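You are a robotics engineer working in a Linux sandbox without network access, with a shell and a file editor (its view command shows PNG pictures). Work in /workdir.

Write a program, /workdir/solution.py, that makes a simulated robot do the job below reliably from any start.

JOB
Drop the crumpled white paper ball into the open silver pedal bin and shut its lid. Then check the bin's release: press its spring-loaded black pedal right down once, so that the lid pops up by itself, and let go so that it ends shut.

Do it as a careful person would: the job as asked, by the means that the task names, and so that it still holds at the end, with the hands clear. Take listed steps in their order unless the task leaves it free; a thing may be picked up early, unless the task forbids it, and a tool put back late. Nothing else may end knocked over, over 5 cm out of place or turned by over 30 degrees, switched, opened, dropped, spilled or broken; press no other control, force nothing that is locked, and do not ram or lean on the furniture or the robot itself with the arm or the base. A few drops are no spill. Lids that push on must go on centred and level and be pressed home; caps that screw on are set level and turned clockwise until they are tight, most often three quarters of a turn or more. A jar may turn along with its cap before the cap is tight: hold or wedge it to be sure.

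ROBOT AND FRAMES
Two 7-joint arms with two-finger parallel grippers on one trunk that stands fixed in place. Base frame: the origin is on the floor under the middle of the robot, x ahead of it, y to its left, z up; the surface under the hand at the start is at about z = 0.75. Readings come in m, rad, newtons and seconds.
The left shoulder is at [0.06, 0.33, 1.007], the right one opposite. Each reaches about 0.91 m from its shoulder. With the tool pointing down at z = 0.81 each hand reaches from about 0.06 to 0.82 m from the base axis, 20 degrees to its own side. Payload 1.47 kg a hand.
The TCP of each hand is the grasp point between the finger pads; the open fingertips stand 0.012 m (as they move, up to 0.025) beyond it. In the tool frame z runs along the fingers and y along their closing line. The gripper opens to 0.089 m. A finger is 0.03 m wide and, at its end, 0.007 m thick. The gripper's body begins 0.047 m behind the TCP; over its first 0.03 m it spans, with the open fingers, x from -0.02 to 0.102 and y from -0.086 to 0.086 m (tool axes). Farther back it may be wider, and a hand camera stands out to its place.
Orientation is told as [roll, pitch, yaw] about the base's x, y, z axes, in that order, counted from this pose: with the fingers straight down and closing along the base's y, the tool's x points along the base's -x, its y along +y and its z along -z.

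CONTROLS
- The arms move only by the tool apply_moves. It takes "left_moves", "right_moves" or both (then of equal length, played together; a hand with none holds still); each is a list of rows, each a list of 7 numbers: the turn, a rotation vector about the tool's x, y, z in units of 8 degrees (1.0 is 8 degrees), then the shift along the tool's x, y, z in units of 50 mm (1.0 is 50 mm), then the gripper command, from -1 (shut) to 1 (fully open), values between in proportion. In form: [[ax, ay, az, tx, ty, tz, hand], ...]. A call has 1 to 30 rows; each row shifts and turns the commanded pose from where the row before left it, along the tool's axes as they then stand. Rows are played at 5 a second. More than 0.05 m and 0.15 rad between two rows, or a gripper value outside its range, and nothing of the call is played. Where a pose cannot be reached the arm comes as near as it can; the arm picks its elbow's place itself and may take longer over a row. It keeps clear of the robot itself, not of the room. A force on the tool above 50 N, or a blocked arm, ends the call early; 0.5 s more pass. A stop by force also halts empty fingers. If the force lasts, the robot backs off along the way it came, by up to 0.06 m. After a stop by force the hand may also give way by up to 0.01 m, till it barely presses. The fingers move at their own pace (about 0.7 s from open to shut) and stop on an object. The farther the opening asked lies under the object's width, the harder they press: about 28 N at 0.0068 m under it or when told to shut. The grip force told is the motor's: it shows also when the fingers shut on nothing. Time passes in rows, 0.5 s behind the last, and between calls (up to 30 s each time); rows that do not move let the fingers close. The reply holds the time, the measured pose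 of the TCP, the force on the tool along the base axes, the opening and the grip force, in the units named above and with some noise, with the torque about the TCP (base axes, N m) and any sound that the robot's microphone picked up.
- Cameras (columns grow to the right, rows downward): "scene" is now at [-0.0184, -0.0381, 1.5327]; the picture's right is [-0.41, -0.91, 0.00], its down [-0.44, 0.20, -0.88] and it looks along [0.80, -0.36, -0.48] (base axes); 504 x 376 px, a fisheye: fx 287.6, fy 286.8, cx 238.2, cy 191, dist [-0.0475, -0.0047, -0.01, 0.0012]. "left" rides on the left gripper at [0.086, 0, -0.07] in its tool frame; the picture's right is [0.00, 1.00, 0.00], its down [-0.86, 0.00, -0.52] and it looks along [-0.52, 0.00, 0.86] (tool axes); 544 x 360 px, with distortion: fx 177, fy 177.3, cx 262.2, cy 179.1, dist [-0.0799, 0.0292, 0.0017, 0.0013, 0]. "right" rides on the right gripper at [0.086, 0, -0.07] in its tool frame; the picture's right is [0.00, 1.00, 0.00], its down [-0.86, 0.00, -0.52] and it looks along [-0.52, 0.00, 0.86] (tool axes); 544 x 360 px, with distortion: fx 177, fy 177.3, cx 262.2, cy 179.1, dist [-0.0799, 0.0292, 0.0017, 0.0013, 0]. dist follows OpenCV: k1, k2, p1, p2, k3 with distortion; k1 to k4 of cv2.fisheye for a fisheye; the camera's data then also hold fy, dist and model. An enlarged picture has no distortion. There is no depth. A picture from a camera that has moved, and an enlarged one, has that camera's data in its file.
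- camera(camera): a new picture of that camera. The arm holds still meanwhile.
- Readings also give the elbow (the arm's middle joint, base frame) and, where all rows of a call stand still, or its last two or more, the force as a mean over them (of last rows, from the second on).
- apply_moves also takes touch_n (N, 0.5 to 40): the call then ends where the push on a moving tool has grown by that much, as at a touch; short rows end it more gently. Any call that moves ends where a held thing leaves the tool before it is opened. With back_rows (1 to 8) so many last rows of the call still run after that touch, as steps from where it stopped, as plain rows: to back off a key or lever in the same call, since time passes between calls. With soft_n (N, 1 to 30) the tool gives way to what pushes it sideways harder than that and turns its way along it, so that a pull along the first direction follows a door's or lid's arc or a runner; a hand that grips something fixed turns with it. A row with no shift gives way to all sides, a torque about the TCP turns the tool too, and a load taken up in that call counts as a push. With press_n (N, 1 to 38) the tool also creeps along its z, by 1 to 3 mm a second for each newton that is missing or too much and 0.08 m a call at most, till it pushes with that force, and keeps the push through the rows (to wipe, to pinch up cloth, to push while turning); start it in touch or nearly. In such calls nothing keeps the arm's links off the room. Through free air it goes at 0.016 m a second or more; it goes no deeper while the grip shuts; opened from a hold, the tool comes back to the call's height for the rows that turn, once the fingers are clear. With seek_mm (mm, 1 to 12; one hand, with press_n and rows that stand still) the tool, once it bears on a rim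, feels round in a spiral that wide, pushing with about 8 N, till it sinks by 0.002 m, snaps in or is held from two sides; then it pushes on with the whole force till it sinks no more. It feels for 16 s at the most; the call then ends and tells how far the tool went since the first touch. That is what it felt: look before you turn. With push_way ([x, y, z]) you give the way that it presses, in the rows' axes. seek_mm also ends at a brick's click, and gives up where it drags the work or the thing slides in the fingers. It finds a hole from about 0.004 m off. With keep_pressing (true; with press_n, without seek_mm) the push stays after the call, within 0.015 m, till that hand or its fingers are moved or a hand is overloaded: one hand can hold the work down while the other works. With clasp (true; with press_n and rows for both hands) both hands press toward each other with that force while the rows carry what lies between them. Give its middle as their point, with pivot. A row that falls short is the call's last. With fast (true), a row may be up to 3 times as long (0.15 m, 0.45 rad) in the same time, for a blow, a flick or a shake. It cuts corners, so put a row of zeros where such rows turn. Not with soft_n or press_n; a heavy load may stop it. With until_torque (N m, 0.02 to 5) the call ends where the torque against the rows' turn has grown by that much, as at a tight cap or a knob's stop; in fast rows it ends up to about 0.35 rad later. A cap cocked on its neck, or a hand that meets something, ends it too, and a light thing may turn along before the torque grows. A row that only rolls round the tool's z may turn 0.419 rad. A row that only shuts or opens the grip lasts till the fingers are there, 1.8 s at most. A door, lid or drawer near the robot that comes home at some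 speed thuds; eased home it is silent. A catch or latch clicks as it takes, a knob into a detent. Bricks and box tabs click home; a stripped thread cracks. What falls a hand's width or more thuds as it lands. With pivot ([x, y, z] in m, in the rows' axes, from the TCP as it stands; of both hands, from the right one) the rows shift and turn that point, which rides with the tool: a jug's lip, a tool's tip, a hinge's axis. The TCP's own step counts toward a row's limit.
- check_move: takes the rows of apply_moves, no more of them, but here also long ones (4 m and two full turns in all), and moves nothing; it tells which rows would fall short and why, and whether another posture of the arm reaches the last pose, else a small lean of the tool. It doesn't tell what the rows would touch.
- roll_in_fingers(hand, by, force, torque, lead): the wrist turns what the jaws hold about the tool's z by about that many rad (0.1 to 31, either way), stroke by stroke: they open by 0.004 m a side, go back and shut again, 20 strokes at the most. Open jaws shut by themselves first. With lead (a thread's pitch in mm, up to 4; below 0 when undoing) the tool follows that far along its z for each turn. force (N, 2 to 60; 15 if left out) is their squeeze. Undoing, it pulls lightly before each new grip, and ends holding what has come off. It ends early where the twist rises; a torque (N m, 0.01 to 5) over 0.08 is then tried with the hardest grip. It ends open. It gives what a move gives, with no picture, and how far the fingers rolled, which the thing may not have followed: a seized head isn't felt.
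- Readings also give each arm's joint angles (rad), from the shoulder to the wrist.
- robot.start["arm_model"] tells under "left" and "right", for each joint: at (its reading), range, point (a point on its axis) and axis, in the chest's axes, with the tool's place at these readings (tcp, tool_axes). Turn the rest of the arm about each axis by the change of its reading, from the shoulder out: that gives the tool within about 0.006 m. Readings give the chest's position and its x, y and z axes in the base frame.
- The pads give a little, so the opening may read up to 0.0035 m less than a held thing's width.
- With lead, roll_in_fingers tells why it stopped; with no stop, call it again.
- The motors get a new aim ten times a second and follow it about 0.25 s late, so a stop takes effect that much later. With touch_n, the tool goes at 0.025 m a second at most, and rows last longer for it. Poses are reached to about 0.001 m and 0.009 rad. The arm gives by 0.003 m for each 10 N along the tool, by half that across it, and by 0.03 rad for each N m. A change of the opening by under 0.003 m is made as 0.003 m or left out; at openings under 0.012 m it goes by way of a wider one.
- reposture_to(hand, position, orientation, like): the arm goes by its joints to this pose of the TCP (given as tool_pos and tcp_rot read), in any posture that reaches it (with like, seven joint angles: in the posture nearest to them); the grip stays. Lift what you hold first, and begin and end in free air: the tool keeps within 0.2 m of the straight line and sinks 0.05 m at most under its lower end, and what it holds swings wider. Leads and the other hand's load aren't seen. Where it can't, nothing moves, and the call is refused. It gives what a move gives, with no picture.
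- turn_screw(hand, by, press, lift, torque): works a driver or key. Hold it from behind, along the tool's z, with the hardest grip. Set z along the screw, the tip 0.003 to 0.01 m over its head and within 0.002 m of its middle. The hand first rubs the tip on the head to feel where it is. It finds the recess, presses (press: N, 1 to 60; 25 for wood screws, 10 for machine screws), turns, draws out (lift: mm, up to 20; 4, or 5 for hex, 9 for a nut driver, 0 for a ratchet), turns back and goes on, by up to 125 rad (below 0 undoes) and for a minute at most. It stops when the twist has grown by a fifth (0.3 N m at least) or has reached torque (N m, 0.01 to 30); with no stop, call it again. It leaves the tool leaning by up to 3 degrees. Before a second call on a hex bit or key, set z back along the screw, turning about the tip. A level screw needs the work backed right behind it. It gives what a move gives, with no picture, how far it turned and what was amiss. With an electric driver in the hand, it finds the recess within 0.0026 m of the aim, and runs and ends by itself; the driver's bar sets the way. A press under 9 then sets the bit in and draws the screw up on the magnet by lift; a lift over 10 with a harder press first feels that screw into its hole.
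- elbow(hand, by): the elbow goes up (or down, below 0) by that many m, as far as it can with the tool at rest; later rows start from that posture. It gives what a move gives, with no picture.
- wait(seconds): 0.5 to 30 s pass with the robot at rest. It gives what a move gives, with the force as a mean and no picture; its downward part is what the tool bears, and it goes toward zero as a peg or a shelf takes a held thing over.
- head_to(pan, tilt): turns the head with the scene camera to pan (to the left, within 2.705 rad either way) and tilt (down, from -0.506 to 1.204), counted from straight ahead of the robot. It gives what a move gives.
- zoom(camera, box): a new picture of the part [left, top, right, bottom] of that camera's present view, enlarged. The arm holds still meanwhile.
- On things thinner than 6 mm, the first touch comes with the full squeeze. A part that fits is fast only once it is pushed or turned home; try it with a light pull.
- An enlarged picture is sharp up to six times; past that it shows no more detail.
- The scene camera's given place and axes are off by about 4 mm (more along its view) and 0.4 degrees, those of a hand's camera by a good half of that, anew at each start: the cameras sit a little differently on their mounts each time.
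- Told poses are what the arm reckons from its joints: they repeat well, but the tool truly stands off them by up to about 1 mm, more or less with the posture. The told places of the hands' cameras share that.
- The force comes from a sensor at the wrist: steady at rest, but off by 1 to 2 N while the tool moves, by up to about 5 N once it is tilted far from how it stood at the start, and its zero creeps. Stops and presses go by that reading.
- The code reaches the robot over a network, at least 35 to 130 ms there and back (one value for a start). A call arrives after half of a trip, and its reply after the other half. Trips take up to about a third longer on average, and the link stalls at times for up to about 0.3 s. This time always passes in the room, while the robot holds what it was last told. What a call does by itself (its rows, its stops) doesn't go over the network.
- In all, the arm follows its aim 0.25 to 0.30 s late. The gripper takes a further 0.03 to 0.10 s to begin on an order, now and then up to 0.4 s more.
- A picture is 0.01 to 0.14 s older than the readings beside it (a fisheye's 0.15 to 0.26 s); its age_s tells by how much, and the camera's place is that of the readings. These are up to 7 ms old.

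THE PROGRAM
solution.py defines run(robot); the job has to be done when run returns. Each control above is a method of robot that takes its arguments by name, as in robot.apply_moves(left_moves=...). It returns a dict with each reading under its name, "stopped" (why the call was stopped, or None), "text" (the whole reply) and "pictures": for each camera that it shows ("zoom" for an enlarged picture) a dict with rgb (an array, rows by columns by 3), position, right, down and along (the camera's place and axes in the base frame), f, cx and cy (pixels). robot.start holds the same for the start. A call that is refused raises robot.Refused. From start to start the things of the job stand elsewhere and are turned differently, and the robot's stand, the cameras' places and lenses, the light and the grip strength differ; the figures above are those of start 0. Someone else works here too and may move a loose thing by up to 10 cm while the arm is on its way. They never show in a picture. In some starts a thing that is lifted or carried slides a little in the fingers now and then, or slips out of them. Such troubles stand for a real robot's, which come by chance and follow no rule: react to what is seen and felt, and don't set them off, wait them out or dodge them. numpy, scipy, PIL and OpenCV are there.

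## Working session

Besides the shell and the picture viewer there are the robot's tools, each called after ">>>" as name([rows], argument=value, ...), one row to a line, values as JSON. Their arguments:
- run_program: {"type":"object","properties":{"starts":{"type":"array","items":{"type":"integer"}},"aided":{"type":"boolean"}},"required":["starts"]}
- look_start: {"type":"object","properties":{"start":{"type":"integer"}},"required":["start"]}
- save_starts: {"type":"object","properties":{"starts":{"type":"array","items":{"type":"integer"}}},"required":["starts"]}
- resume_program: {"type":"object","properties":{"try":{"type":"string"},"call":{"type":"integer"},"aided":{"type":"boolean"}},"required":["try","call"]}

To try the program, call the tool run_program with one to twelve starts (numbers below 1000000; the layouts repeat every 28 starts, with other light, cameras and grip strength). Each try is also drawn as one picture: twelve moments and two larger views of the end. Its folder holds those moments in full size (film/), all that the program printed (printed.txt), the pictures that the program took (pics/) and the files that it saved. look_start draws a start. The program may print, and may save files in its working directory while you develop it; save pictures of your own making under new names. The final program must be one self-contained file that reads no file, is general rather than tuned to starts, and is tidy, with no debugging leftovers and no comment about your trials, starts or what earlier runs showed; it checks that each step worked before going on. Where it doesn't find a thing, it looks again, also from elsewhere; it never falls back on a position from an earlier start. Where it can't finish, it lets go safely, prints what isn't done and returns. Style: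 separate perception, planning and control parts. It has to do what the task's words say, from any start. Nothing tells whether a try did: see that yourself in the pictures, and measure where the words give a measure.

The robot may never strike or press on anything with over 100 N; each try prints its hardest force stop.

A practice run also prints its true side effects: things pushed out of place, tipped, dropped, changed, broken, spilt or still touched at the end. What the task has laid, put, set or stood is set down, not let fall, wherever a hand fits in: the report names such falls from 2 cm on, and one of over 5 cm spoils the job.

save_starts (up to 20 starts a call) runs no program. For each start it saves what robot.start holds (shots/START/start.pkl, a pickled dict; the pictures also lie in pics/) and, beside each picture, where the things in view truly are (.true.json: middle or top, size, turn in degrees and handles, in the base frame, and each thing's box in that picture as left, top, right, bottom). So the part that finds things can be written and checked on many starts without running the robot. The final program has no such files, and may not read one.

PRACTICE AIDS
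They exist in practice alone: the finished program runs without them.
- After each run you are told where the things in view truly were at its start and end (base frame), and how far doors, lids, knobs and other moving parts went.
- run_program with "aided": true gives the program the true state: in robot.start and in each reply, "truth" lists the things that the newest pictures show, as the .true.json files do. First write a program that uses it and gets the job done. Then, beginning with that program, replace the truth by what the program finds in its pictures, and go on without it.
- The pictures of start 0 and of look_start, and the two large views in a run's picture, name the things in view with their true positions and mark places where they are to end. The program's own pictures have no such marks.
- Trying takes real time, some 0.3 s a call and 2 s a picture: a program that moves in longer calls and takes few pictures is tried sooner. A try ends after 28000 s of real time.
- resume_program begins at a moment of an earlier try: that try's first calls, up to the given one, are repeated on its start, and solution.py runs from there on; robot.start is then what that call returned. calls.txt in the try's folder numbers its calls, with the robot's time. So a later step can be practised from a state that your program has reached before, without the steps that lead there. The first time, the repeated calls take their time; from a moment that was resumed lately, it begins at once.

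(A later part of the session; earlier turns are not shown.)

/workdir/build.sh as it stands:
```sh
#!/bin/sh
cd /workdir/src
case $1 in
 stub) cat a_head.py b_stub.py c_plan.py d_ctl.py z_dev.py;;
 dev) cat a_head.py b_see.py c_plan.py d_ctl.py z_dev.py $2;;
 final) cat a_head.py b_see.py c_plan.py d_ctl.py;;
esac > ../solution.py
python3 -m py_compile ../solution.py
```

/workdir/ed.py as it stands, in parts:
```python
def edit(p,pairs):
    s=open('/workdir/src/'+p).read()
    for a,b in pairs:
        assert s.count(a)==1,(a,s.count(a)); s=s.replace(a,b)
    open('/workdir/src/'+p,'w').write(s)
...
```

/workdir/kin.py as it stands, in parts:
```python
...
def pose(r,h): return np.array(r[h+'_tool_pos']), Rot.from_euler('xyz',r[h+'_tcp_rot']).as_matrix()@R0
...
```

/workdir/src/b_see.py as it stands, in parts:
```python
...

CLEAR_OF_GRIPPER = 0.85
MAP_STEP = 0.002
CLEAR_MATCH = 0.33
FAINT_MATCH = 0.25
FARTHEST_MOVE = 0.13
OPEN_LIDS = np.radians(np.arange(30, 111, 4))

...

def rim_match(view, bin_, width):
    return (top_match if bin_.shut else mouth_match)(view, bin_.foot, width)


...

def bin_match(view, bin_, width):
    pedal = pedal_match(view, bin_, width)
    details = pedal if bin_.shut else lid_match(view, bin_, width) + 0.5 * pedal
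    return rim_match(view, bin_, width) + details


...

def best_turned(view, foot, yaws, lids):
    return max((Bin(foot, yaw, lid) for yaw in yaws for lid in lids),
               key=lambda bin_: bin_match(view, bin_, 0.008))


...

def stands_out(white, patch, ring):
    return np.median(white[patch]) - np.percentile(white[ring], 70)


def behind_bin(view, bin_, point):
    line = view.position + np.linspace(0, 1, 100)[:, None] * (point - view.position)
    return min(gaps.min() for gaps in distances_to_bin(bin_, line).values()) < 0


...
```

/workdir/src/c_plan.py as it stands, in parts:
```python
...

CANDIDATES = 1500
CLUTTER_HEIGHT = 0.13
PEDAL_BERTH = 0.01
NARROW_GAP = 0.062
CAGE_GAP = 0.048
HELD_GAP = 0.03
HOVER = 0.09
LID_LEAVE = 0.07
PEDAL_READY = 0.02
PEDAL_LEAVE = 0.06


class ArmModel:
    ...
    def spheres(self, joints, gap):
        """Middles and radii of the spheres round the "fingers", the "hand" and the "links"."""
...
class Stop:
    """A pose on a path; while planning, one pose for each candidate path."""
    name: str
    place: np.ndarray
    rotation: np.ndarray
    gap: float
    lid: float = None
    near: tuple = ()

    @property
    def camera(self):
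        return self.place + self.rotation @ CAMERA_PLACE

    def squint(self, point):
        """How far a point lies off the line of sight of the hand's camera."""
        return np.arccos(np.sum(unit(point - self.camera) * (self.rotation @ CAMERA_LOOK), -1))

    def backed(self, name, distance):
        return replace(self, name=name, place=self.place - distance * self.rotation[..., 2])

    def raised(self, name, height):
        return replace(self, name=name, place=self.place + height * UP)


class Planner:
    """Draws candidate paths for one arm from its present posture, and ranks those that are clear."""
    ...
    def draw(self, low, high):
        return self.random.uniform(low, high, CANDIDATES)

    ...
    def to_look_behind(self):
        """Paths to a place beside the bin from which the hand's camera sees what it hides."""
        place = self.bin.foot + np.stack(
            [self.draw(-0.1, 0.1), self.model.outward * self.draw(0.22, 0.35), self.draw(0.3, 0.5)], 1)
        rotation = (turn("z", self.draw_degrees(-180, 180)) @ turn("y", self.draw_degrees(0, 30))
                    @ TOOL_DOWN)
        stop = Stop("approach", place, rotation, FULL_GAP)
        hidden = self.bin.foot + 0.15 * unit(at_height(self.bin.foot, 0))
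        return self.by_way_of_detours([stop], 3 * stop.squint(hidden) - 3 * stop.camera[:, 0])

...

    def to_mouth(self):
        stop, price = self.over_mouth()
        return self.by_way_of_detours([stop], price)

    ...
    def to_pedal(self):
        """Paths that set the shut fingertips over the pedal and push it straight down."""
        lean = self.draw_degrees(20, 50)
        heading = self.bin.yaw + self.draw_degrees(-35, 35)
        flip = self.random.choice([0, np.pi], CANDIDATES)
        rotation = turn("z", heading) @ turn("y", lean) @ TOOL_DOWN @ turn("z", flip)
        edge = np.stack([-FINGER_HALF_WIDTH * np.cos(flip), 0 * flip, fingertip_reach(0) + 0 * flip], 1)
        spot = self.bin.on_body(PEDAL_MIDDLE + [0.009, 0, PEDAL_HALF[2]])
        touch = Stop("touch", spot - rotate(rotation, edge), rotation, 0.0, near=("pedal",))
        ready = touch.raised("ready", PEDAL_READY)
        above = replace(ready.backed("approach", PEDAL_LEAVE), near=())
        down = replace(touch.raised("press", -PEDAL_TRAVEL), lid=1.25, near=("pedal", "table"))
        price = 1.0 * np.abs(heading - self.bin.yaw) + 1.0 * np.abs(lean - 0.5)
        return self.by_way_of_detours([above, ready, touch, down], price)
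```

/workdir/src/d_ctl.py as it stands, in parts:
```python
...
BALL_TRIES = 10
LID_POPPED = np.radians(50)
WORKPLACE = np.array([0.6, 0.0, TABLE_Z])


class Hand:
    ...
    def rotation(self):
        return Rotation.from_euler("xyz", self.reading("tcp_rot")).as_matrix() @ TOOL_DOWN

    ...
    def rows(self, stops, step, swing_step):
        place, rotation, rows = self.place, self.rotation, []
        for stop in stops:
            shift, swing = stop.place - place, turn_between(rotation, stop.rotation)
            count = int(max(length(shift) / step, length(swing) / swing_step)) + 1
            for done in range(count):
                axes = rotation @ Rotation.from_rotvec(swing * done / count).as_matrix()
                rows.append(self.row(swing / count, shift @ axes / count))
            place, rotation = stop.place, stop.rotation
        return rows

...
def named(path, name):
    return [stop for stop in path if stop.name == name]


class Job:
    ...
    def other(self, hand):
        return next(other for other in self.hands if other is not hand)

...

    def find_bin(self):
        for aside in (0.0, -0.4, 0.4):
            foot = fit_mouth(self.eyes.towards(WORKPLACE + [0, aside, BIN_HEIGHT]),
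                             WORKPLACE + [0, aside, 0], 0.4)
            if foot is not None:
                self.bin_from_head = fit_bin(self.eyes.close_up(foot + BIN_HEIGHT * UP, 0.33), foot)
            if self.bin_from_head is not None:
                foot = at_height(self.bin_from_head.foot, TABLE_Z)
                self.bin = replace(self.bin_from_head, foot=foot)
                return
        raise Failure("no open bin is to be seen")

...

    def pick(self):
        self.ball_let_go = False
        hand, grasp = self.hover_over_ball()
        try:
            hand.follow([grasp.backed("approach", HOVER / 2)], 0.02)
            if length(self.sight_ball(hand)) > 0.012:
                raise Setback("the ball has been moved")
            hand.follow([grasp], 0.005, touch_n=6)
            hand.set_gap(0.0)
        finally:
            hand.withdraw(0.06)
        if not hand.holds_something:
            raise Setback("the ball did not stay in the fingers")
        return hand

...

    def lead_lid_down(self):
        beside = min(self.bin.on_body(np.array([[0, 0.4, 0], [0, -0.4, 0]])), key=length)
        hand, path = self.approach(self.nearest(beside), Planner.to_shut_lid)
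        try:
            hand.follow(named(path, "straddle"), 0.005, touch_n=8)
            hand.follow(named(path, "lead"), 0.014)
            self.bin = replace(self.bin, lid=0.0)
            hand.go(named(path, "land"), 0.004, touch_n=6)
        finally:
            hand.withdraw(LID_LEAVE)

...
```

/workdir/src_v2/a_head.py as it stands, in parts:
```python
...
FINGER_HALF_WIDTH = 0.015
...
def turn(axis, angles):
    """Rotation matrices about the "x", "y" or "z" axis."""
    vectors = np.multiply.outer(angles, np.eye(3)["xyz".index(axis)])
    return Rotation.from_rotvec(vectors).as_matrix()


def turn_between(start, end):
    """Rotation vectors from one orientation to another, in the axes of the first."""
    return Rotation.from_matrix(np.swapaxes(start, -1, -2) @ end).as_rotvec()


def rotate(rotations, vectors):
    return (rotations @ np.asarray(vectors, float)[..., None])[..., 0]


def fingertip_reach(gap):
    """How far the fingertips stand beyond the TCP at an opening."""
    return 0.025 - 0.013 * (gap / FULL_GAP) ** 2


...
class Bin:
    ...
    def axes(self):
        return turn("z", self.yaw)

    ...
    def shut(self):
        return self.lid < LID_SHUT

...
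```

>>> run_program(starts=[14,19,3,42,20,17], aided=true)

```text
start 14: the program ran to its end; ended at 145 s after 78 calls; force stops 0; side effects: none; picture: runs/020_start14/film.png
truly, at the start (base frame, m): paper ball middle [0.389, -0.258, 0.763], turned 33.0 degrees; pedal bin lid middle [0.763, -0.245, 1.224], turned to 94.0 degrees (shut 0.0, open 94.0); pedal middle [0.535, -0.054, 0.789], turned to -0.0 degrees (shut 0.0, open 6.0)
truly, at the end (base frame, m): paper ball middle [0.66, -0.071, 0.787], turned 86.0 degrees; pedal bin lid middle [0.649, -0.149, 1.113], turned to -0.0 degrees (shut 0.0, open 94.0); pedal middle [0.535, -0.053, 0.789], turned to -0.0 degrees (shut 0.0, open 6.0)
truly, parts that move: pedal bin lid turns from 0 (shut) to 94 (open) degrees: 94 at the start, -0 to 94 on the way, -0 at the end; pedal turns from 0 (shut) to 6 (open) degrees: -0 at the start, -0 to 6.4 on the way, -0 at the end
SCENARIO ball [-0.0498  0.0803  0.    ] 0.08
Done: dropping the ball into the bin.
Done: shutting the lid.
Done: checking the pedal.

start 19: the program ran to its end; ended at 156 s after 90 calls; force stops 0; side effects: none; picture: runs/020_start19/film.png
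truly, at the start (base frame, m): paper ball middle [0.294, -0.049, 0.763], turned -115.0 degrees; pedal bin lid middle [0.663, -0.045, 1.224], turned to 94.0 degrees (shut 0.0, open 94.0); pedal middle [0.435, 0.146, 0.789], turned to -0.0 degrees (shut 0.0, open 6.0)
truly, at the end (base frame, m): paper ball middle [0.57, 0.088, 0.787], turned -178.0 degrees; pedal bin lid middle [0.56, 0.051, 1.113], turned to -0.0 degrees (shut 0.0, open 94.0); pedal middle [0.438, 0.136, 0.789], turned to -0.0 degrees (shut 0.0, open 6.0)
truly, parts that move: pedal bin lid turns from 0 (shut) to 94 (open) degrees: 94 at the start, -0 to 94 on the way, -0 at the end; pedal turns from 0 (shut) to 6 (open) degrees: -0 at the start, -0 to 6.3 on the way, -0 at the end
SCENARIO bin-carry [ 0.0953 -0.0092  0.    ] -0.09
Setback: the bin has been moved.
Done: dropping the ball into the bin.
Done: shutting the lid.
Done: checking the pedal.

start 3: the program ran to its end; ended at 161 s after 88 calls; force stops 0; side effects: none; picture: runs/020_start3/film.png
truly, at the start (base frame, m): paper ball middle [0.284, -0.179, 0.763], turned -105.0 degrees; pedal bin lid middle [0.663, -0.145, 1.224], turned to 94.0 degrees (shut 0.0, open 94.0); pedal middle [0.435, 0.046, 0.789], turned to -0.0 degrees (shut 0.0, open 6.0)
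truly, at the end (base frame, m): paper ball middle [0.542, -0.083, 0.787], turned -157.0 degrees; pedal bin lid middle [0.57, -0.057, 1.113], turned to -0.0 degrees (shut 0.0, open 94.0); pedal middle [0.462, 0.046, 0.789], turned to -0.0 degrees (shut 0.0, open 6.0)
truly, parts that move: pedal bin lid turns from 0 (shut) to 94 (open) degrees: 94 at the start, -0 to 94 on the way, -0 at the end; pedal turns from 0 (shut) to 6 (open) degrees: -0 at the start, -0 to 6.4 on the way, -0 at the end
SCENARIO bin-pedal [ 0.0388 -0.0692  0.    ] -0.23
Done: dropping the ball into the bin.
Done: shutting the lid.
Setback: the bin has been moved.
The lid has not popped up.
Done: checking the pedal.

start 42: the program ran to its end; ended at 166 s after 88 calls; force stops 0; side effects: none; picture: runs/020_start42/film.png
truly, at the start (base frame, m): paper ball middle [0.389, -0.258, 0.763], turned 33.0 degrees; pedal bin lid middle [0.763, -0.245, 1.224], turned to 94.0 degrees (shut 0.0, open 94.0); pedal middle [0.535, -0.054, 0.789], turned to -0.0 degrees (shut 0.0, open 6.0)
truly, at the end (base frame, m): paper ball middle [0.714, -0.135, 0.787], turned 12.0 degrees; pedal bin lid middle [0.649, -0.149, 1.113], turned to -0.0 degrees (shut 0.0, open 94.0); pedal middle [0.535, -0.054, 0.789], turned to -0.0 degrees (shut 0.0, open 6.0)
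truly, parts that move: pedal bin lid turns from 0 (shut) to 94 (open) degrees: 94 at the start, -0 to 94 on the way, -0 at the end; pedal turns from 0 (shut) to 6 (open) degrees: -0 at the start, -0 to 6.4 on the way, -0 at the end
SCENARIO bin-pedal [-0.0445  0.088   0.    ] 0.12
Done: dropping the ball into the bin.
Done: shutting the lid.
Setback: the bin has been moved.
The lid has not popped up.
Done: checking the pedal.

start 20: the program ran to its end; ended at 168 s after 92 calls; force stops 0; side effects: none; picture: runs/020_start20/film.png
truly, at the start (base frame, m): paper ball middle [0.611, -0.223, 0.763], turned -99.0 degrees; pedal bin lid middle [0.763, -0.045, 1.224], turned to 94.0 degrees (shut 0.0, open 94.0); pedal middle [0.535, 0.146, 0.789], turned to -0.0 degrees (shut 0.0, open 6.0)
truly, at the end (base frame, m): paper ball middle [0.678, 0.051, 0.787], turned -98.0 degrees; pedal bin lid middle [0.678, 0.028, 1.113], turned to -0.0 degrees (shut 0.0, open 94.0); pedal middle [0.549, 0.103, 0.789], turned to -0.0 degrees (shut 0.0, open 6.0)
truly, parts that move: pedal bin lid turns from 0 (shut) to 94 (open) degrees: 94 at the start, -0 to 94 on the way, -0 at the end; pedal turns from 0 (shut) to 6 (open) degrees: -0 at the start, -0 to 6.4 on the way, -0 at the end
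SCENARIO bin-pedal [ 0.054  -0.0733  0.    ] 0.25
Done: dropping the ball into the bin.
Done: shutting the lid.
Setback: the bin has been moved.
The lid has not popped up.
Done: checking the pedal.

start 17: the program ran to its end; ended at 148 s after 86 calls; force stops 0; side effects: none; picture: runs/020_start17/film.png
truly, at the start (base frame, m): paper ball middle [0.536, -0.055, 0.763], turned 142.0 degrees; pedal bin lid middle [0.713, 0.105, 1.224], turned to 94.0 degrees (shut 0.0, open 94.0); pedal middle [0.485, 0.296, 0.789], turned to -0.0 degrees (shut 0.0, open 6.0)
truly, at the end (base frame, m): paper ball middle [0.562, 0.121, 0.788], turned 43.0 degrees; pedal bin lid middle [0.599, 0.201, 1.113], turned to -0.0 degrees (shut 0.0, open 94.0); pedal middle [0.485, 0.296, 0.789], turned to -0.0 degrees (shut 0.0, open 6.0)
truly, parts that move: pedal bin lid turns from 0 (shut) to 94 (open) degrees: 94 at the start, -0 to 94 on the way, -0 at the end; pedal turns from 0 (shut) to 6 (open) degrees: -0 at the start, -0 to 6.4 on the way, -0 at the end
SCENARIO bin-carry [-0.0793  0.0545  0.    ] 0.01
Setback: the bin has been moved.
Done: dropping the ball into the bin.
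Done: shutting the lid.
Done: checking the pedal.
```

```bash
cd /workdir && ./build.sh final && awk 'length>100{print FILENAME": "FNR": "length": "$0}' solution.py; python3 - <<'E'
import ast,re
s=open('/workdir/solution.py').read(); t=ast.parse(s)
names=set()
for n in ast.walk(t):
    if isinstance(n,(ast.FunctionDef,ast.ClassDef)): names.add(n.name)
    if isinstance(n,ast.Name) and isinstance(n.ctx,ast.Store): names.add(n.id)
    if isinstance(n,ast.Attribute) and isinstance(n.ctx,ast.Store): names.add(n.attr)
    if isinstance(n,ast.arg): names.add(n.arg)
print([n for n in names if len(re.findall(r'\b'+n+r'\b',s))<2])
E
wc solution.py; grep -n "^def \|^class \|^# ---" solution.py | wc -l
```

```text
solution.py: 515: 101:     """Draws candidate paths for one arm from its present posture, and ranks those that are clear."""
solution.py: 544: 101:             rotation = (self.here.rotation @ Rotation.from_rotvec(share * whole + wobble).as_matrix()
solution.py: 594: 105:                 rotation = start.rotation[alive] @ Rotation.from_rotvec(share * swing[alive]).as_matrix()
solution.py: 640: 103:             [self.draw(-0.1, 0.1), self.model.outward * self.draw(0.22, 0.35), self.draw(0.3, 0.5)], 1)
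solution.py: 692: 102:             swing, dip, lag = (first + share * (last - first) for first, last in (swings, dips, lags))
solution.py: 711: 104:         edge = np.stack([-FINGER_HALF_WIDTH * np.cos(flip), 0 * flip, fingertip_reach(0) + 0 * flip], 1)
solution.py: 839: 103:         aim = {"pan": float(np.arctan2(y, x)), "tilt": float(min(np.arctan2(-z, np.hypot(x, y)), 1.2))}
solution.py: 894: 101:         planner = Planner(hand.model, hand.joints, self.other(hand).spheres(), self.bin, self.random)
['run']
 1166  5714 51154 solution.py
47
```

```bash
cd /workdir && python3 - <<'E'
from ed import *
edit('a_head.py',[
('''def turn_between(start, end):''','''def turned(rotations, vectors):
    """Orientations after a turn by rotation vectors given in their own axes."""
    return rotations @ Rotation.from_rotvec(vectors).as_matrix()


def turn_between(start, end):'''),
])
edit('b_see.py',[
('''CLEAR_OF_GRIPPER = 0.85
MAP_STEP = 0.002
CLEAR_MATCH = 0.33
FAINT_MATCH = 0.25
FARTHEST_MOVE = 0.13
''','''CLEAR_OF_GRIPPER = 0.85    # the upper share of a hand's picture that shows the room
MAP_STEP = 0.002           # the cell size of maps seen from above
CLEAR_MATCH = 0.33         # the least edge match of a rim in full view
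FAINT_MATCH = 0.25         # the least edge match of a rim that an arm may partly hide
FARTHEST_MOVE = 0.13       # how far round its last place the bin is looked for
'''),
('''def rim_match(view, bin_, width):
''','''def rim_match(view, bin_, width):
    """How well the round top of the bin shows, open or shut."""
'''),
('''def bin_match(view, bin_, width):
''','''def bin_match(view, bin_, width):
    """How well the whole bin shows in this pose."""
'''),
('''def best_turned(view, foot, yaws, lids):
''','''def best_turned(view, foot, yaws, lids):
    """The bin on this foot with the turn and the lid's angle that match a view best."""
'''),
('''def stands_out(white, patch, ring):
''','''def stands_out(white, patch, ring):
    """How much whiter a patch is than most of the ring round it."""
'''),
('''def behind_bin(view, bin_, point):
''','''def behind_bin(view, bin_, point):
    """Whether the bin stands between a camera and a point."""
'''),
])
edit('c_plan.py',[
('''CANDIDATES = 1500
CLUTTER_HEIGHT = 0.13
PEDAL_BERTH = 0.01
NARROW_GAP = 0.062
CAGE_GAP = 0.048
HELD_GAP = 0.03
HOVER = 0.09
LID_LEAVE = 0.07
PEDAL_READY = 0.02
PEDAL_LEAVE = 0.06
''','''CANDIDATES = 1500          # paths drawn for each move
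CLUTTER_HEIGHT = 0.13      # how high the arm's links keep over the table
PEDAL_BERTH = 0.01         # added room round the pedal
NARROW_GAP = 0.062         # the opening for a grasp where there is little room
CAGE_GAP = 0.048           # the opening that holds the lid's tab loosely
HELD_GAP = 0.03            # the opening with the ball in the fingers
HOVER = 0.09               # from where the hand looks at the ball before the grasp
LID_LEAVE = 0.07           # how far the hand backs off the shut lid
PEDAL_READY = 0.02         # how high over the pedal the push begins
PEDAL_LEAVE = 0.06         # how far the hand backs off the pedal
'''),
('''    """Draws candidate paths for one arm from its present posture, and ranks those that are clear."""''',
 '''    """Draws candidate paths for one arm from its present posture, and ranks the clear ones."""'''),
('''    """A pose on a path; while planning, one pose for each candidate path."""
''','''    """A pose on a path; while planning, one pose for each candidate path.

    The way there may move the lid to a new angle, and come near the parts that are named.
    """
'''),
('''            rotation = (self.here.rotation @ Rotation.from_rotvec(share * whole + wobble).as_matrix()
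                        @ turn("z", share * twist))
''','''            rotation = turned(self.here.rotation, share * whole + wobble) @ turn("z", share * twist)
'''),
('''start.rotation[alive] @ Rotation.from_rotvec(share * swing[alive]).as_matrix()''','''turned(start.rotation[alive], share * swing[alive])'''),
('''        place = self.bin.foot + np.stack(
            [self.draw(-0.1, 0.1), self.model.outward * self.draw(0.22, 0.35), self.draw(0.3, 0.5)], 1)
''','''        aside = self.model.outward * self.draw(0.22, 0.35)
        place = self.bin.foot + np.stack([self.draw(-0.1, 0.1), aside, self.draw(0.3, 0.5)], 1)
'''),
('''swing, dip, lag = (first + share * (last - first) for first, last in (swings, dips, lags))''',
 '''swing, dip, lag = (old + share * (new - old) for old, new in (swings, dips, lags))'''),
('''        edge = np.stack([-FINGER_HALF_WIDTH * np.cos(flip), 0 * flip, fingertip_reach(0) + 0 * flip], 1)
''','''        edge = rotate(turn("z", flip), [-FINGER_HALF_WIDTH, 0, fingertip_reach(0)])
'''),
('''price = 1.0 * np.abs(heading - self.bin.yaw) + 1.0 * np.abs(lean - 0.5)''','''price = np.abs(heading - self.bin.yaw) + np.abs(lean - 0.5)'''),
('''    def to_mouth(self):
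''','''    def to_mouth(self):
        """Paths to a place over the opening for a hand that is already high."""
'''),
])
edit('d_ctl.py',[
('''axes = rotation @ Rotation.from_rotvec(swing * done / count).as_matrix()''','''axes = turned(rotation, swing * done / count)'''),
('''        aim = {"pan": float(np.arctan2(y, x)), "tilt": float(min(np.arctan2(-z, np.hypot(x, y)), 1.2))}
''','''        tilt = min(np.arctan2(-z, np.hypot(x, y)), HEAD_TILT_LIMIT)
        aim = {"pan": float(np.arctan2(y, x)), "tilt": float(tilt)}
'''),
('''LID_POPPED = np.radians(50)
''','''LID_POPPED = np.radians(50)
HEAD_TILT_LIMIT = 1.2
'''),
('''        planner = Planner(hand.model, hand.joints, self.other(hand).spheres(), self.bin, self.random)
''','''        other_arm = self.other(hand).spheres()
        planner = Planner(hand.model, hand.joints, other_arm, self.bin, self.random)
'''),
('''    def find_bin(self):
''','''    def find_bin(self):
        """Looks for the open bin ahead and to both sides, then fits it in a close view."""
'''),
('''    def pick(self):
''','''    def pick(self):
        """Takes the ball off the table and gives the hand that holds it."""
'''),
('''    def lead_lid_down(self):
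''','''    def lead_lid_down(self):
        """Takes the tab between the fingers and eases the lid down onto the rim."""
'''),
])
E
./build.sh final && awk 'length>100' solution.py; python3 fake.py 'range(0,2)' 1 0 | cut -c1-200; cp solution.py solution_v3.py
```

```text
0 1 [0.6 0.1] [ 0.32 -0.22] ok strain 0.10 l:rest=1400 r:ball=161 lean4/gap0.089 r:drop=192 r:shut_lid=98 r:rest=502 l:pedal=150 l:rest=1136 
1 1 [ 0.55 -0.06] [ 0.31 -0.12] ok strain 0.20 l:rest=1420 r:ball=280 lean0/gap0.089 r:drop=230 r:shut_lid=189 r:rest=910 l:pedal=223 l:rest=1177 
```

>>> run_program(starts=[112,113,114,115,116,117,118,119,120,121,122,123], aided=false)

```text
start 112: the program ran to its end; ended at 135 s after 74 calls; force stops 0; side effects: none; picture: runs/021_start112/film.png
truly, at the start (base frame, m): paper ball middle [0.323, -0.224, 0.763], turned 39.0 degrees; pedal bin lid middle [0.713, 0.005, 1.224], turned to 94.0 degrees (shut 0.0, open 94.0); pedal middle [0.485, 0.196, 0.789], turned to -0.0 degrees (shut 0.0, open 6.0)
truly, at the end (base frame, m): paper ball middle [0.603, 0.137, 0.787], turned -154.0 degrees; pedal bin lid middle [0.599, 0.101, 1.113], turned to -0.0 degrees (shut 0.0, open 94.0); pedal middle [0.485, 0.196, 0.789], turned to -0.0 degrees (shut 0.0, open 6.0)
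truly, parts that move: pedal bin lid turns from 0 (shut) to 94 (open) degrees: 94 at the start, -0 to 94 on the way, -0 at the end; pedal turns from 0 (shut) to 6 (open) degrees: -0 at the start, -0 to 6.3 on the way, -0 at the end
Done: dropping the ball into the bin.
Done: shutting the lid.
Done: checking the pedal.

start 113: the program ran to its end; ended at 138 s after 73 calls; force stops 0; side effects: none; picture: runs/021_start113/film.png
truly, at the start (base frame, m): paper ball middle [0.311, -0.116, 0.763], turned -11.0 degrees; pedal bin lid middle [0.663, -0.145, 1.224], turned to 94.0 degrees (shut 0.0, open 94.0); pedal middle [0.435, 0.046, 0.789], turned to -0.0 degrees (shut 0.0, open 6.0)
truly, at the end (base frame, m): paper ball middle [0.542, -0.083, 0.787], turned -85.0 degrees; pedal bin lid middle [0.549, -0.049, 1.113], turned to -0.0 degrees (shut 0.0, open 94.0); pedal middle [0.435, 0.046, 0.789], turned to -0.0 degrees (shut 0.0, open 6.0)
truly, parts that move: pedal bin lid turns from 0 (shut) to 94 (open) degrees: 94 at the start, -0 to 94 on the way, -0 at the end; pedal turns from 0 (shut) to 6 (open) degrees: -0 at the start, -0 to 6.4 on the way, -0 at the end
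Done: dropping the ball into the bin.
Done: shutting the lid.
Done: checking the pedal.

start 114: the program ran to its end; ended at 137 s after 73 calls; force stops 0; side effects: none; picture: runs/021_start114/film.png
truly, at the start (base frame, m): paper ball middle [0.444, -0.303, 0.763], turned 153.0 degrees; pedal bin lid middle [0.713, -0.095, 1.224], turned to 94.0 degrees (shut 0.0, open 94.0); pedal middle [0.485, 0.096, 0.789], turned to -0.0 degrees (shut 0.0, open 6.0)
truly, at the end (base frame, m): paper ball middle [0.572, -0.023, 0.786], turned -97.0 degrees; pedal bin lid middle [0.599, 0.001, 1.113], turned to -0.0 degrees (shut 0.0, open 94.0); pedal middle [0.485, 0.096, 0.789], turned to -0.0 degrees (shut 0.0, open 6.0)
truly, parts that move: pedal bin lid turns from 0 (shut) to 94 (open) degrees: 94 at the start, -0 to 94 on the way, -0 at the end; pedal turns from 0 (shut) to 6 (open) degrees: -0 at the start, -0 to 6.4 on the way, -0 at the end
Done: dropping the ball into the bin.
Done: shutting the lid.
Done: checking the pedal.

start 115: the program ran to its end; ended at 141 s after 77 calls; force stops 0; side effects: none; picture: runs/021_start115/film.png
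truly, at the start (base frame, m): paper ball middle [0.284, -0.179, 0.763], turned -105.0 degrees; pedal bin lid middle [0.663, -0.145, 1.224], turned to 94.0 degrees (shut 0.0, open 94.0); pedal middle [0.435, 0.046, 0.789], turned to -0.0 degrees (shut 0.0, open 6.0)
truly, at the end (base frame, m): paper ball middle [0.473, -0.054, 0.787], turned -175.0 degrees; pedal bin lid middle [0.549, -0.049, 1.113], turned to -0.0 degrees (shut 0.0, open 94.0); pedal middle [0.435, 0.046, 0.789], turned to -0.0 degrees (shut 0.0, open 6.0)
truly, parts that move: pedal bin lid turns from 0 (shut) to 94 (open) degrees: 94 at the start, -0 to 94 on the way, -0 at the end; pedal turns from 0 (shut) to 6 (open) degrees: -0 at the start, -0 to 6.4 on the way, -0 at the end
Done: dropping the ball into the bin.
Done: shutting the lid.
Done: checking the pedal.

start 116: the program ran to its end; ended at 140 s after 73 calls; force stops 0; side effects: none; picture: runs/021_start116/film.png
truly, at the start (base frame, m): paper ball middle [0.522, -0.283, 0.763], turned -102.0 degrees; pedal bin lid middle [0.663, -0.145, 1.224], turned to 94.0 degrees (shut 0.0, open 94.0); pedal middle [0.435, 0.046, 0.789], turned to -0.0 degrees (shut 0.0, open 6.0)
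truly, at the end (base frame, m): paper ball middle [0.629, -0.022, 0.786], turned -132.0 degrees; pedal bin lid middle [0.549, -0.049, 1.113], turned to -0.0 degrees (shut 0.0, open 94.0); pedal middle [0.435, 0.046, 0.789], turned to -0.0 degrees (shut 0.0, open 6.0)
truly, parts that move: pedal bin lid turns from 0 (shut) to 94 (open) degrees: 94 at the start, -0 to 94 on the way, -0 at the end; pedal turns from 0 (shut) to 6 (open) degrees: -0 at the start, -0 to 6.4 on the way, -0 at the end
Done: dropping the ball into the bin.
Done: shutting the lid.
Done: checking the pedal.

start 117: the program ran to its end; ended at 141 s after 73 calls; force stops 0; side effects: none; picture: runs/021_start117/film.png
truly, at the start (base frame, m): paper ball middle [0.672, -0.172, 0.763], turned 64.0 degrees; pedal bin lid middle [0.713, 0.005, 1.224], turned to 94.0 degrees (shut 0.0, open 94.0); pedal middle [0.485, 0.196, 0.789], turned to -0.0 degrees (shut 0.0, open 6.0)
truly, at the end (base frame, m): paper ball middle [0.584, 0.029, 0.786], turned -64.0 degrees; pedal bin lid middle [0.599, 0.101, 1.113], turned to -0.0 degrees (shut 0.0, open 94.0); pedal middle [0.485, 0.196, 0.789], turned to -0.0 degrees (shut 0.0, open 6.0)
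truly, parts that move: pedal bin lid turns from 0 (shut) to 94 (open) degrees: 94 at the start, -0 to 94 on the way, -0 at the end; pedal turns from 0 (shut) to 6 (open) degrees: -0 at the start, -0 to 6.3 on the way, -0 at the end
Done: dropping the ball into the bin.
Done: shutting the lid.
Done: checking the pedal.

start 118: the program ran to its end; ended at 139 s after 73 calls; force stops 0; side effects: none; picture: runs/021_start118/film.png
truly, at the start (base frame, m): paper ball middle [0.687, -0.157, 0.763], turned -13.0 degrees; pedal bin lid middle [0.763, 0.055, 1.224], turned to 94.0 degrees (shut 0.0, open 94.0); pedal middle [0.535, 0.246, 0.789], turned to -0.0 degrees (shut 0.0, open 6.0)
truly, at the end (base frame, m): paper ball middle [0.622, 0.087, 0.795], turned 64.0 degrees; pedal bin lid middle [0.649, 0.151, 1.113], turned to -0.0 degrees (shut 0.0, open 94.0); pedal middle [0.535, 0.246, 0.789], turned to -0.0 degrees (shut 0.0, open 6.0)
truly, parts that move: pedal bin lid turns from 0 (shut) to 94 (open) degrees: 94 at the start, -0 to 94 on the way, -0 at the end; pedal turns from 0 (shut) to 6 (open) degrees: -0 at the start, -0 to 6.3 on the way, -0 at the end
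Done: dropping the ball into the bin.
Done: shutting the lid.
Done: checking the pedal.

start 119: the program ran to its end; ended at 136 s after 73 calls; force stops 0; side effects: none; picture: runs/021_start119/film.png
truly, at the start (base frame, m): paper ball middle [0.356, -0.222, 0.763], turned 20.0 degrees; pedal bin lid middle [0.713, -0.195, 1.224], turned to 94.0 degrees (shut 0.0, open 94.0); pedal middle [0.485, -0.004, 0.789], turned to -0.0 degrees (shut 0.0, open 6.0)
truly, at the end (base frame, m): paper ball middle [0.594, -0.107, 0.787], turned -76.0 degrees; pedal bin lid middle [0.599, -0.099, 1.113], turned to -0.0 degrees (shut 0.0, open 94.0); pedal middle [0.485, -0.003, 0.789], turned to -0.0 degrees (shut 0.0, open 6.0)
truly, parts that move: pedal bin lid turns from 0 (shut) to 94 (open) degrees: 94 at the start, -0 to 94 on the way, -0 at the end; pedal turns from 0 (shut) to 6 (open) degrees: -0 at the start, -0 to 6.4 on the way, -0 at the end
Done: dropping the ball into the bin.
Done: shutting the lid.
Done: checking the pedal.

start 120: the program ran to its end; ended at 149 s after 77 calls; force stops 0; side effects: none; picture: runs/021_start120/film.png
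truly, at the start (base frame, m): paper ball middle [0.711, -0.281, 0.763], turned -7.0 degrees; pedal bin lid middle [0.763, -0.145, 1.224], turned to 94.0 degrees (shut 0.0, open 94.0); pedal middle [0.535, 0.046, 0.789], turned to -0.0 degrees (shut 0.0, open 6.0)
truly, at the end (base frame, m): pedal bin lid middle [0.649, -0.049, 1.113], turned to -0.0 degrees (shut 0.0, open 94.0); pedal middle [0.535, 0.046, 0.789], turned to -0.0 degrees (shut 0.0, open 6.0)
truly, parts that move: pedal bin lid turns from 0 (shut) to 94 (open) degrees: 94 at the start, -0 to 94 on the way, -0 at the end; pedal turns from 0 (shut) to 6 (open) degrees: -0 at the start, -0 to 6.4 on the way, -0 at the end
Done: dropping the ball into the bin.
Done: shutting the lid.
Done: checking the pedal.

start 121: the program ran to its end; ended at 134 s after 73 calls; force stops 0; side effects: none; picture: runs/021_start121/film.png
truly, at the start (base frame, m): paper ball middle [0.484, -0.387, 0.763], turned 0.0 degrees; pedal bin lid middle [0.613, -0.145, 1.224], turned to 94.0 degrees (shut 0.0, open 94.0); pedal middle [0.385, 0.046, 0.789], turned to -0.0 degrees (shut 0.0, open 6.0)
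truly, at the end (base frame, m): paper ball middle [0.512, -0.01, 0.787], turned -171.0 degrees; pedal bin lid middle [0.499, -0.049, 1.113], turned to -0.0 degrees (shut 0.0, open 94.0); pedal middle [0.385, 0.046, 0.789], turned to -0.0 degrees (shut 0.0, open 6.0)
truly, parts that move: pedal bin lid turns from 0 (shut) to 94 (open) degrees: 94 at the start, -0 to 94 on the way, -0 at the end; pedal turns from 0 (shut) to 6 (open) degrees: -0 at the start, -0 to 6.4 on the way, -0 at the end
Done: dropping the ball into the bin.
Done: shutting the lid.
Done: checking the pedal.

start 122: the program ran to its end; ended at 139 s after 73 calls; force stops 0; side effects: none; picture: runs/021_start122/film.png
truly, at the start (base frame, m): paper ball middle [0.593, -0.232, 0.763], turned -7.0 degrees; pedal bin lid middle [0.713, 0.005, 1.224], turned to 94.0 degrees (shut 0.0, open 94.0); pedal middle [0.485, 0.196, 0.789], turned to -0.0 degrees (shut 0.0, open 6.0)
truly, at the end (base frame, m): paper ball middle [0.594, 0.035, 0.787], turned 158.0 degrees; pedal bin lid middle [0.599, 0.101, 1.113], turned to -0.0 degrees (shut 0.0, open 94.0); pedal middle [0.485, 0.196, 0.789], turned to -0.0 degrees (shut 0.0, open 6.0)
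truly, parts that move: pedal bin lid turns from 0 (shut) to 94 (open) degrees: 94 at the start, -0 to 94 on the way, -0 at the end; pedal turns from 0 (shut) to 6 (open) degrees: -0 at the start, -0 to 6.3 on the way, -0 at the end
Done: dropping the ball into the bin.
Done: shutting the lid.
Done: checking the pedal.

start 123: the program ran to its end; ended at 147 s after 78 calls; force stops 0; side effects: none; picture: runs/021_start123/film.png
truly, at the start (base frame, m): paper ball middle [0.426, -0.195, 0.763], turned 39.0 degrees; pedal bin lid middle [0.713, 0.005, 1.224], turned to 94.0 degrees (shut 0.0, open 94.0); pedal middle [0.485, 0.196, 0.789], turned to -0.0 degrees (shut 0.0, open 6.0)
truly, at the end (base frame, m): paper ball middle [0.57, 0.027, 0.787], turned -123.0 degrees; pedal bin lid middle [0.599, 0.101, 1.113], turned to -0.0 degrees (shut 0.0, open 94.0); pedal middle [0.485, 0.196, 0.789], turned to -0.0 degrees (shut 0.0, open 6.0)
truly, parts that move: pedal bin lid turns from 0 (shut) to 94 (open) degrees: 94 at the start, -0 to 94 on the way, -0 at the end; pedal turns from 0 (shut) to 6 (open) degrees: -0 at the start, -0 to 6.4 on the way, -0 at the end
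Done: dropping the ball into the bin.
Done: shutting the lid.
Done: checking the pedal.
```

View /workdir/runs/021_start120/film.png

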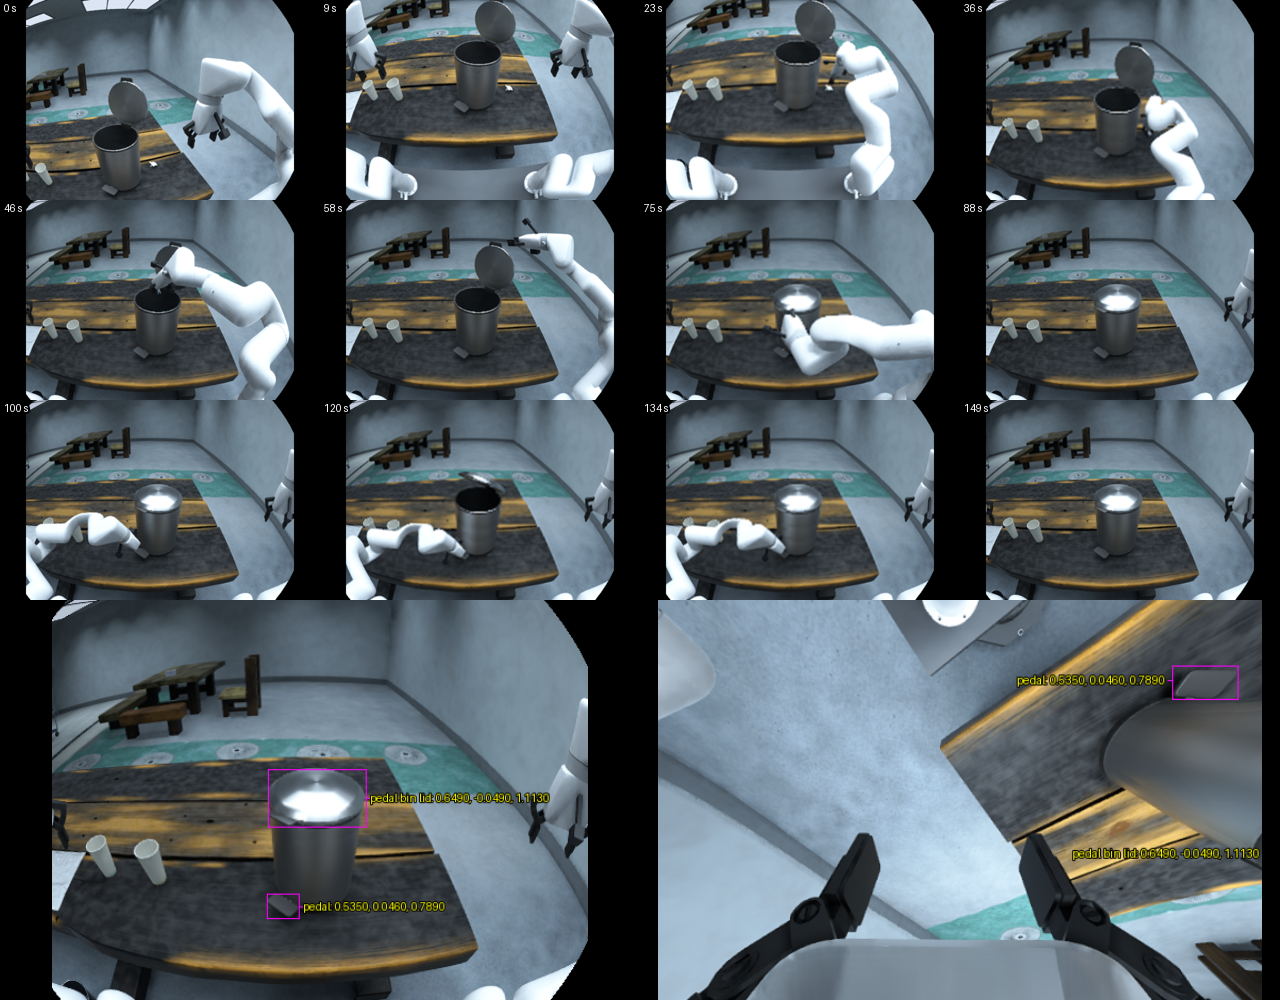

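```bash
cd /workdir && ls runs/021_start120/pics | grep png | tr '\n' ' '; echo; cut -c1-130 runs/021_start120/calls.txt | sed -n '30,78p'
```

```text
000_left.png 000_right.png 000_scene.png 003_scene.png 006_scene.png 007_zoom.png 010_scene.png 011_right.png 020_scene.png 021_zoom.png 022_right.png 025_scene.png 026_zoom.png 027_right.png 029_right.png 034_scene.png 035_zoom.png 039_scene.png 040_zoom.png 041_right.png 044_right.png 050_scene.png 051_zoom.png 064_scene.png 065_zoom.png 073_scene.png 074_zoom.png 079_scene.png 080_zoom.png 093_scene.png 094_zoom.png 
30 38.0 s apply_moves
31 38.1 s camera
32 38.2 s zoom
33 39.7 s check_move
34 45.7 s apply_moves
35 45.8 s camera
36 45.9 s zoom
37 46.5 s camera
38 48.0 s apply_moves
39 49.5 s wait
40 49.6 s camera
41 52.2 s check_move
42 53.4 s apply_moves
43 57.8 s apply_moves
44 57.9 s camera
45 58.0 s zoom
46 62.7 s apply_moves
47 69.4 s apply_moves
48 70.4 s apply_moves
49 73.3 s apply_moves
50 75.1 s apply_moves
51 81.3 s check_move
52 86.8 s apply_moves
53 88.0 s apply_moves
54 88.1 s camera
55 88.2 s zoom
56 91.7 s check_move
57 93.2 s apply_moves
58 98.2 s apply_moves
59 99.3 s head_to
60 100.4 s wait
61 100.5 s camera
62 100.5 s zoom
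63 103.5 s apply_moves
64 108.9 s apply_moves
65 112.7 s apply_moves
66 112.7 s camera
67 112.8 s zoom
68 120.0 s apply_moves
69 126.6 s apply_moves
70 133.2 s apply_moves
71 134.5 s apply_moves
72 136.3 s apply_moves
73 141.7 s check_move
74 147.1 s apply_moves
75 148.6 s apply_moves
76 148.6 s camera
77 148.7 s zoom
```

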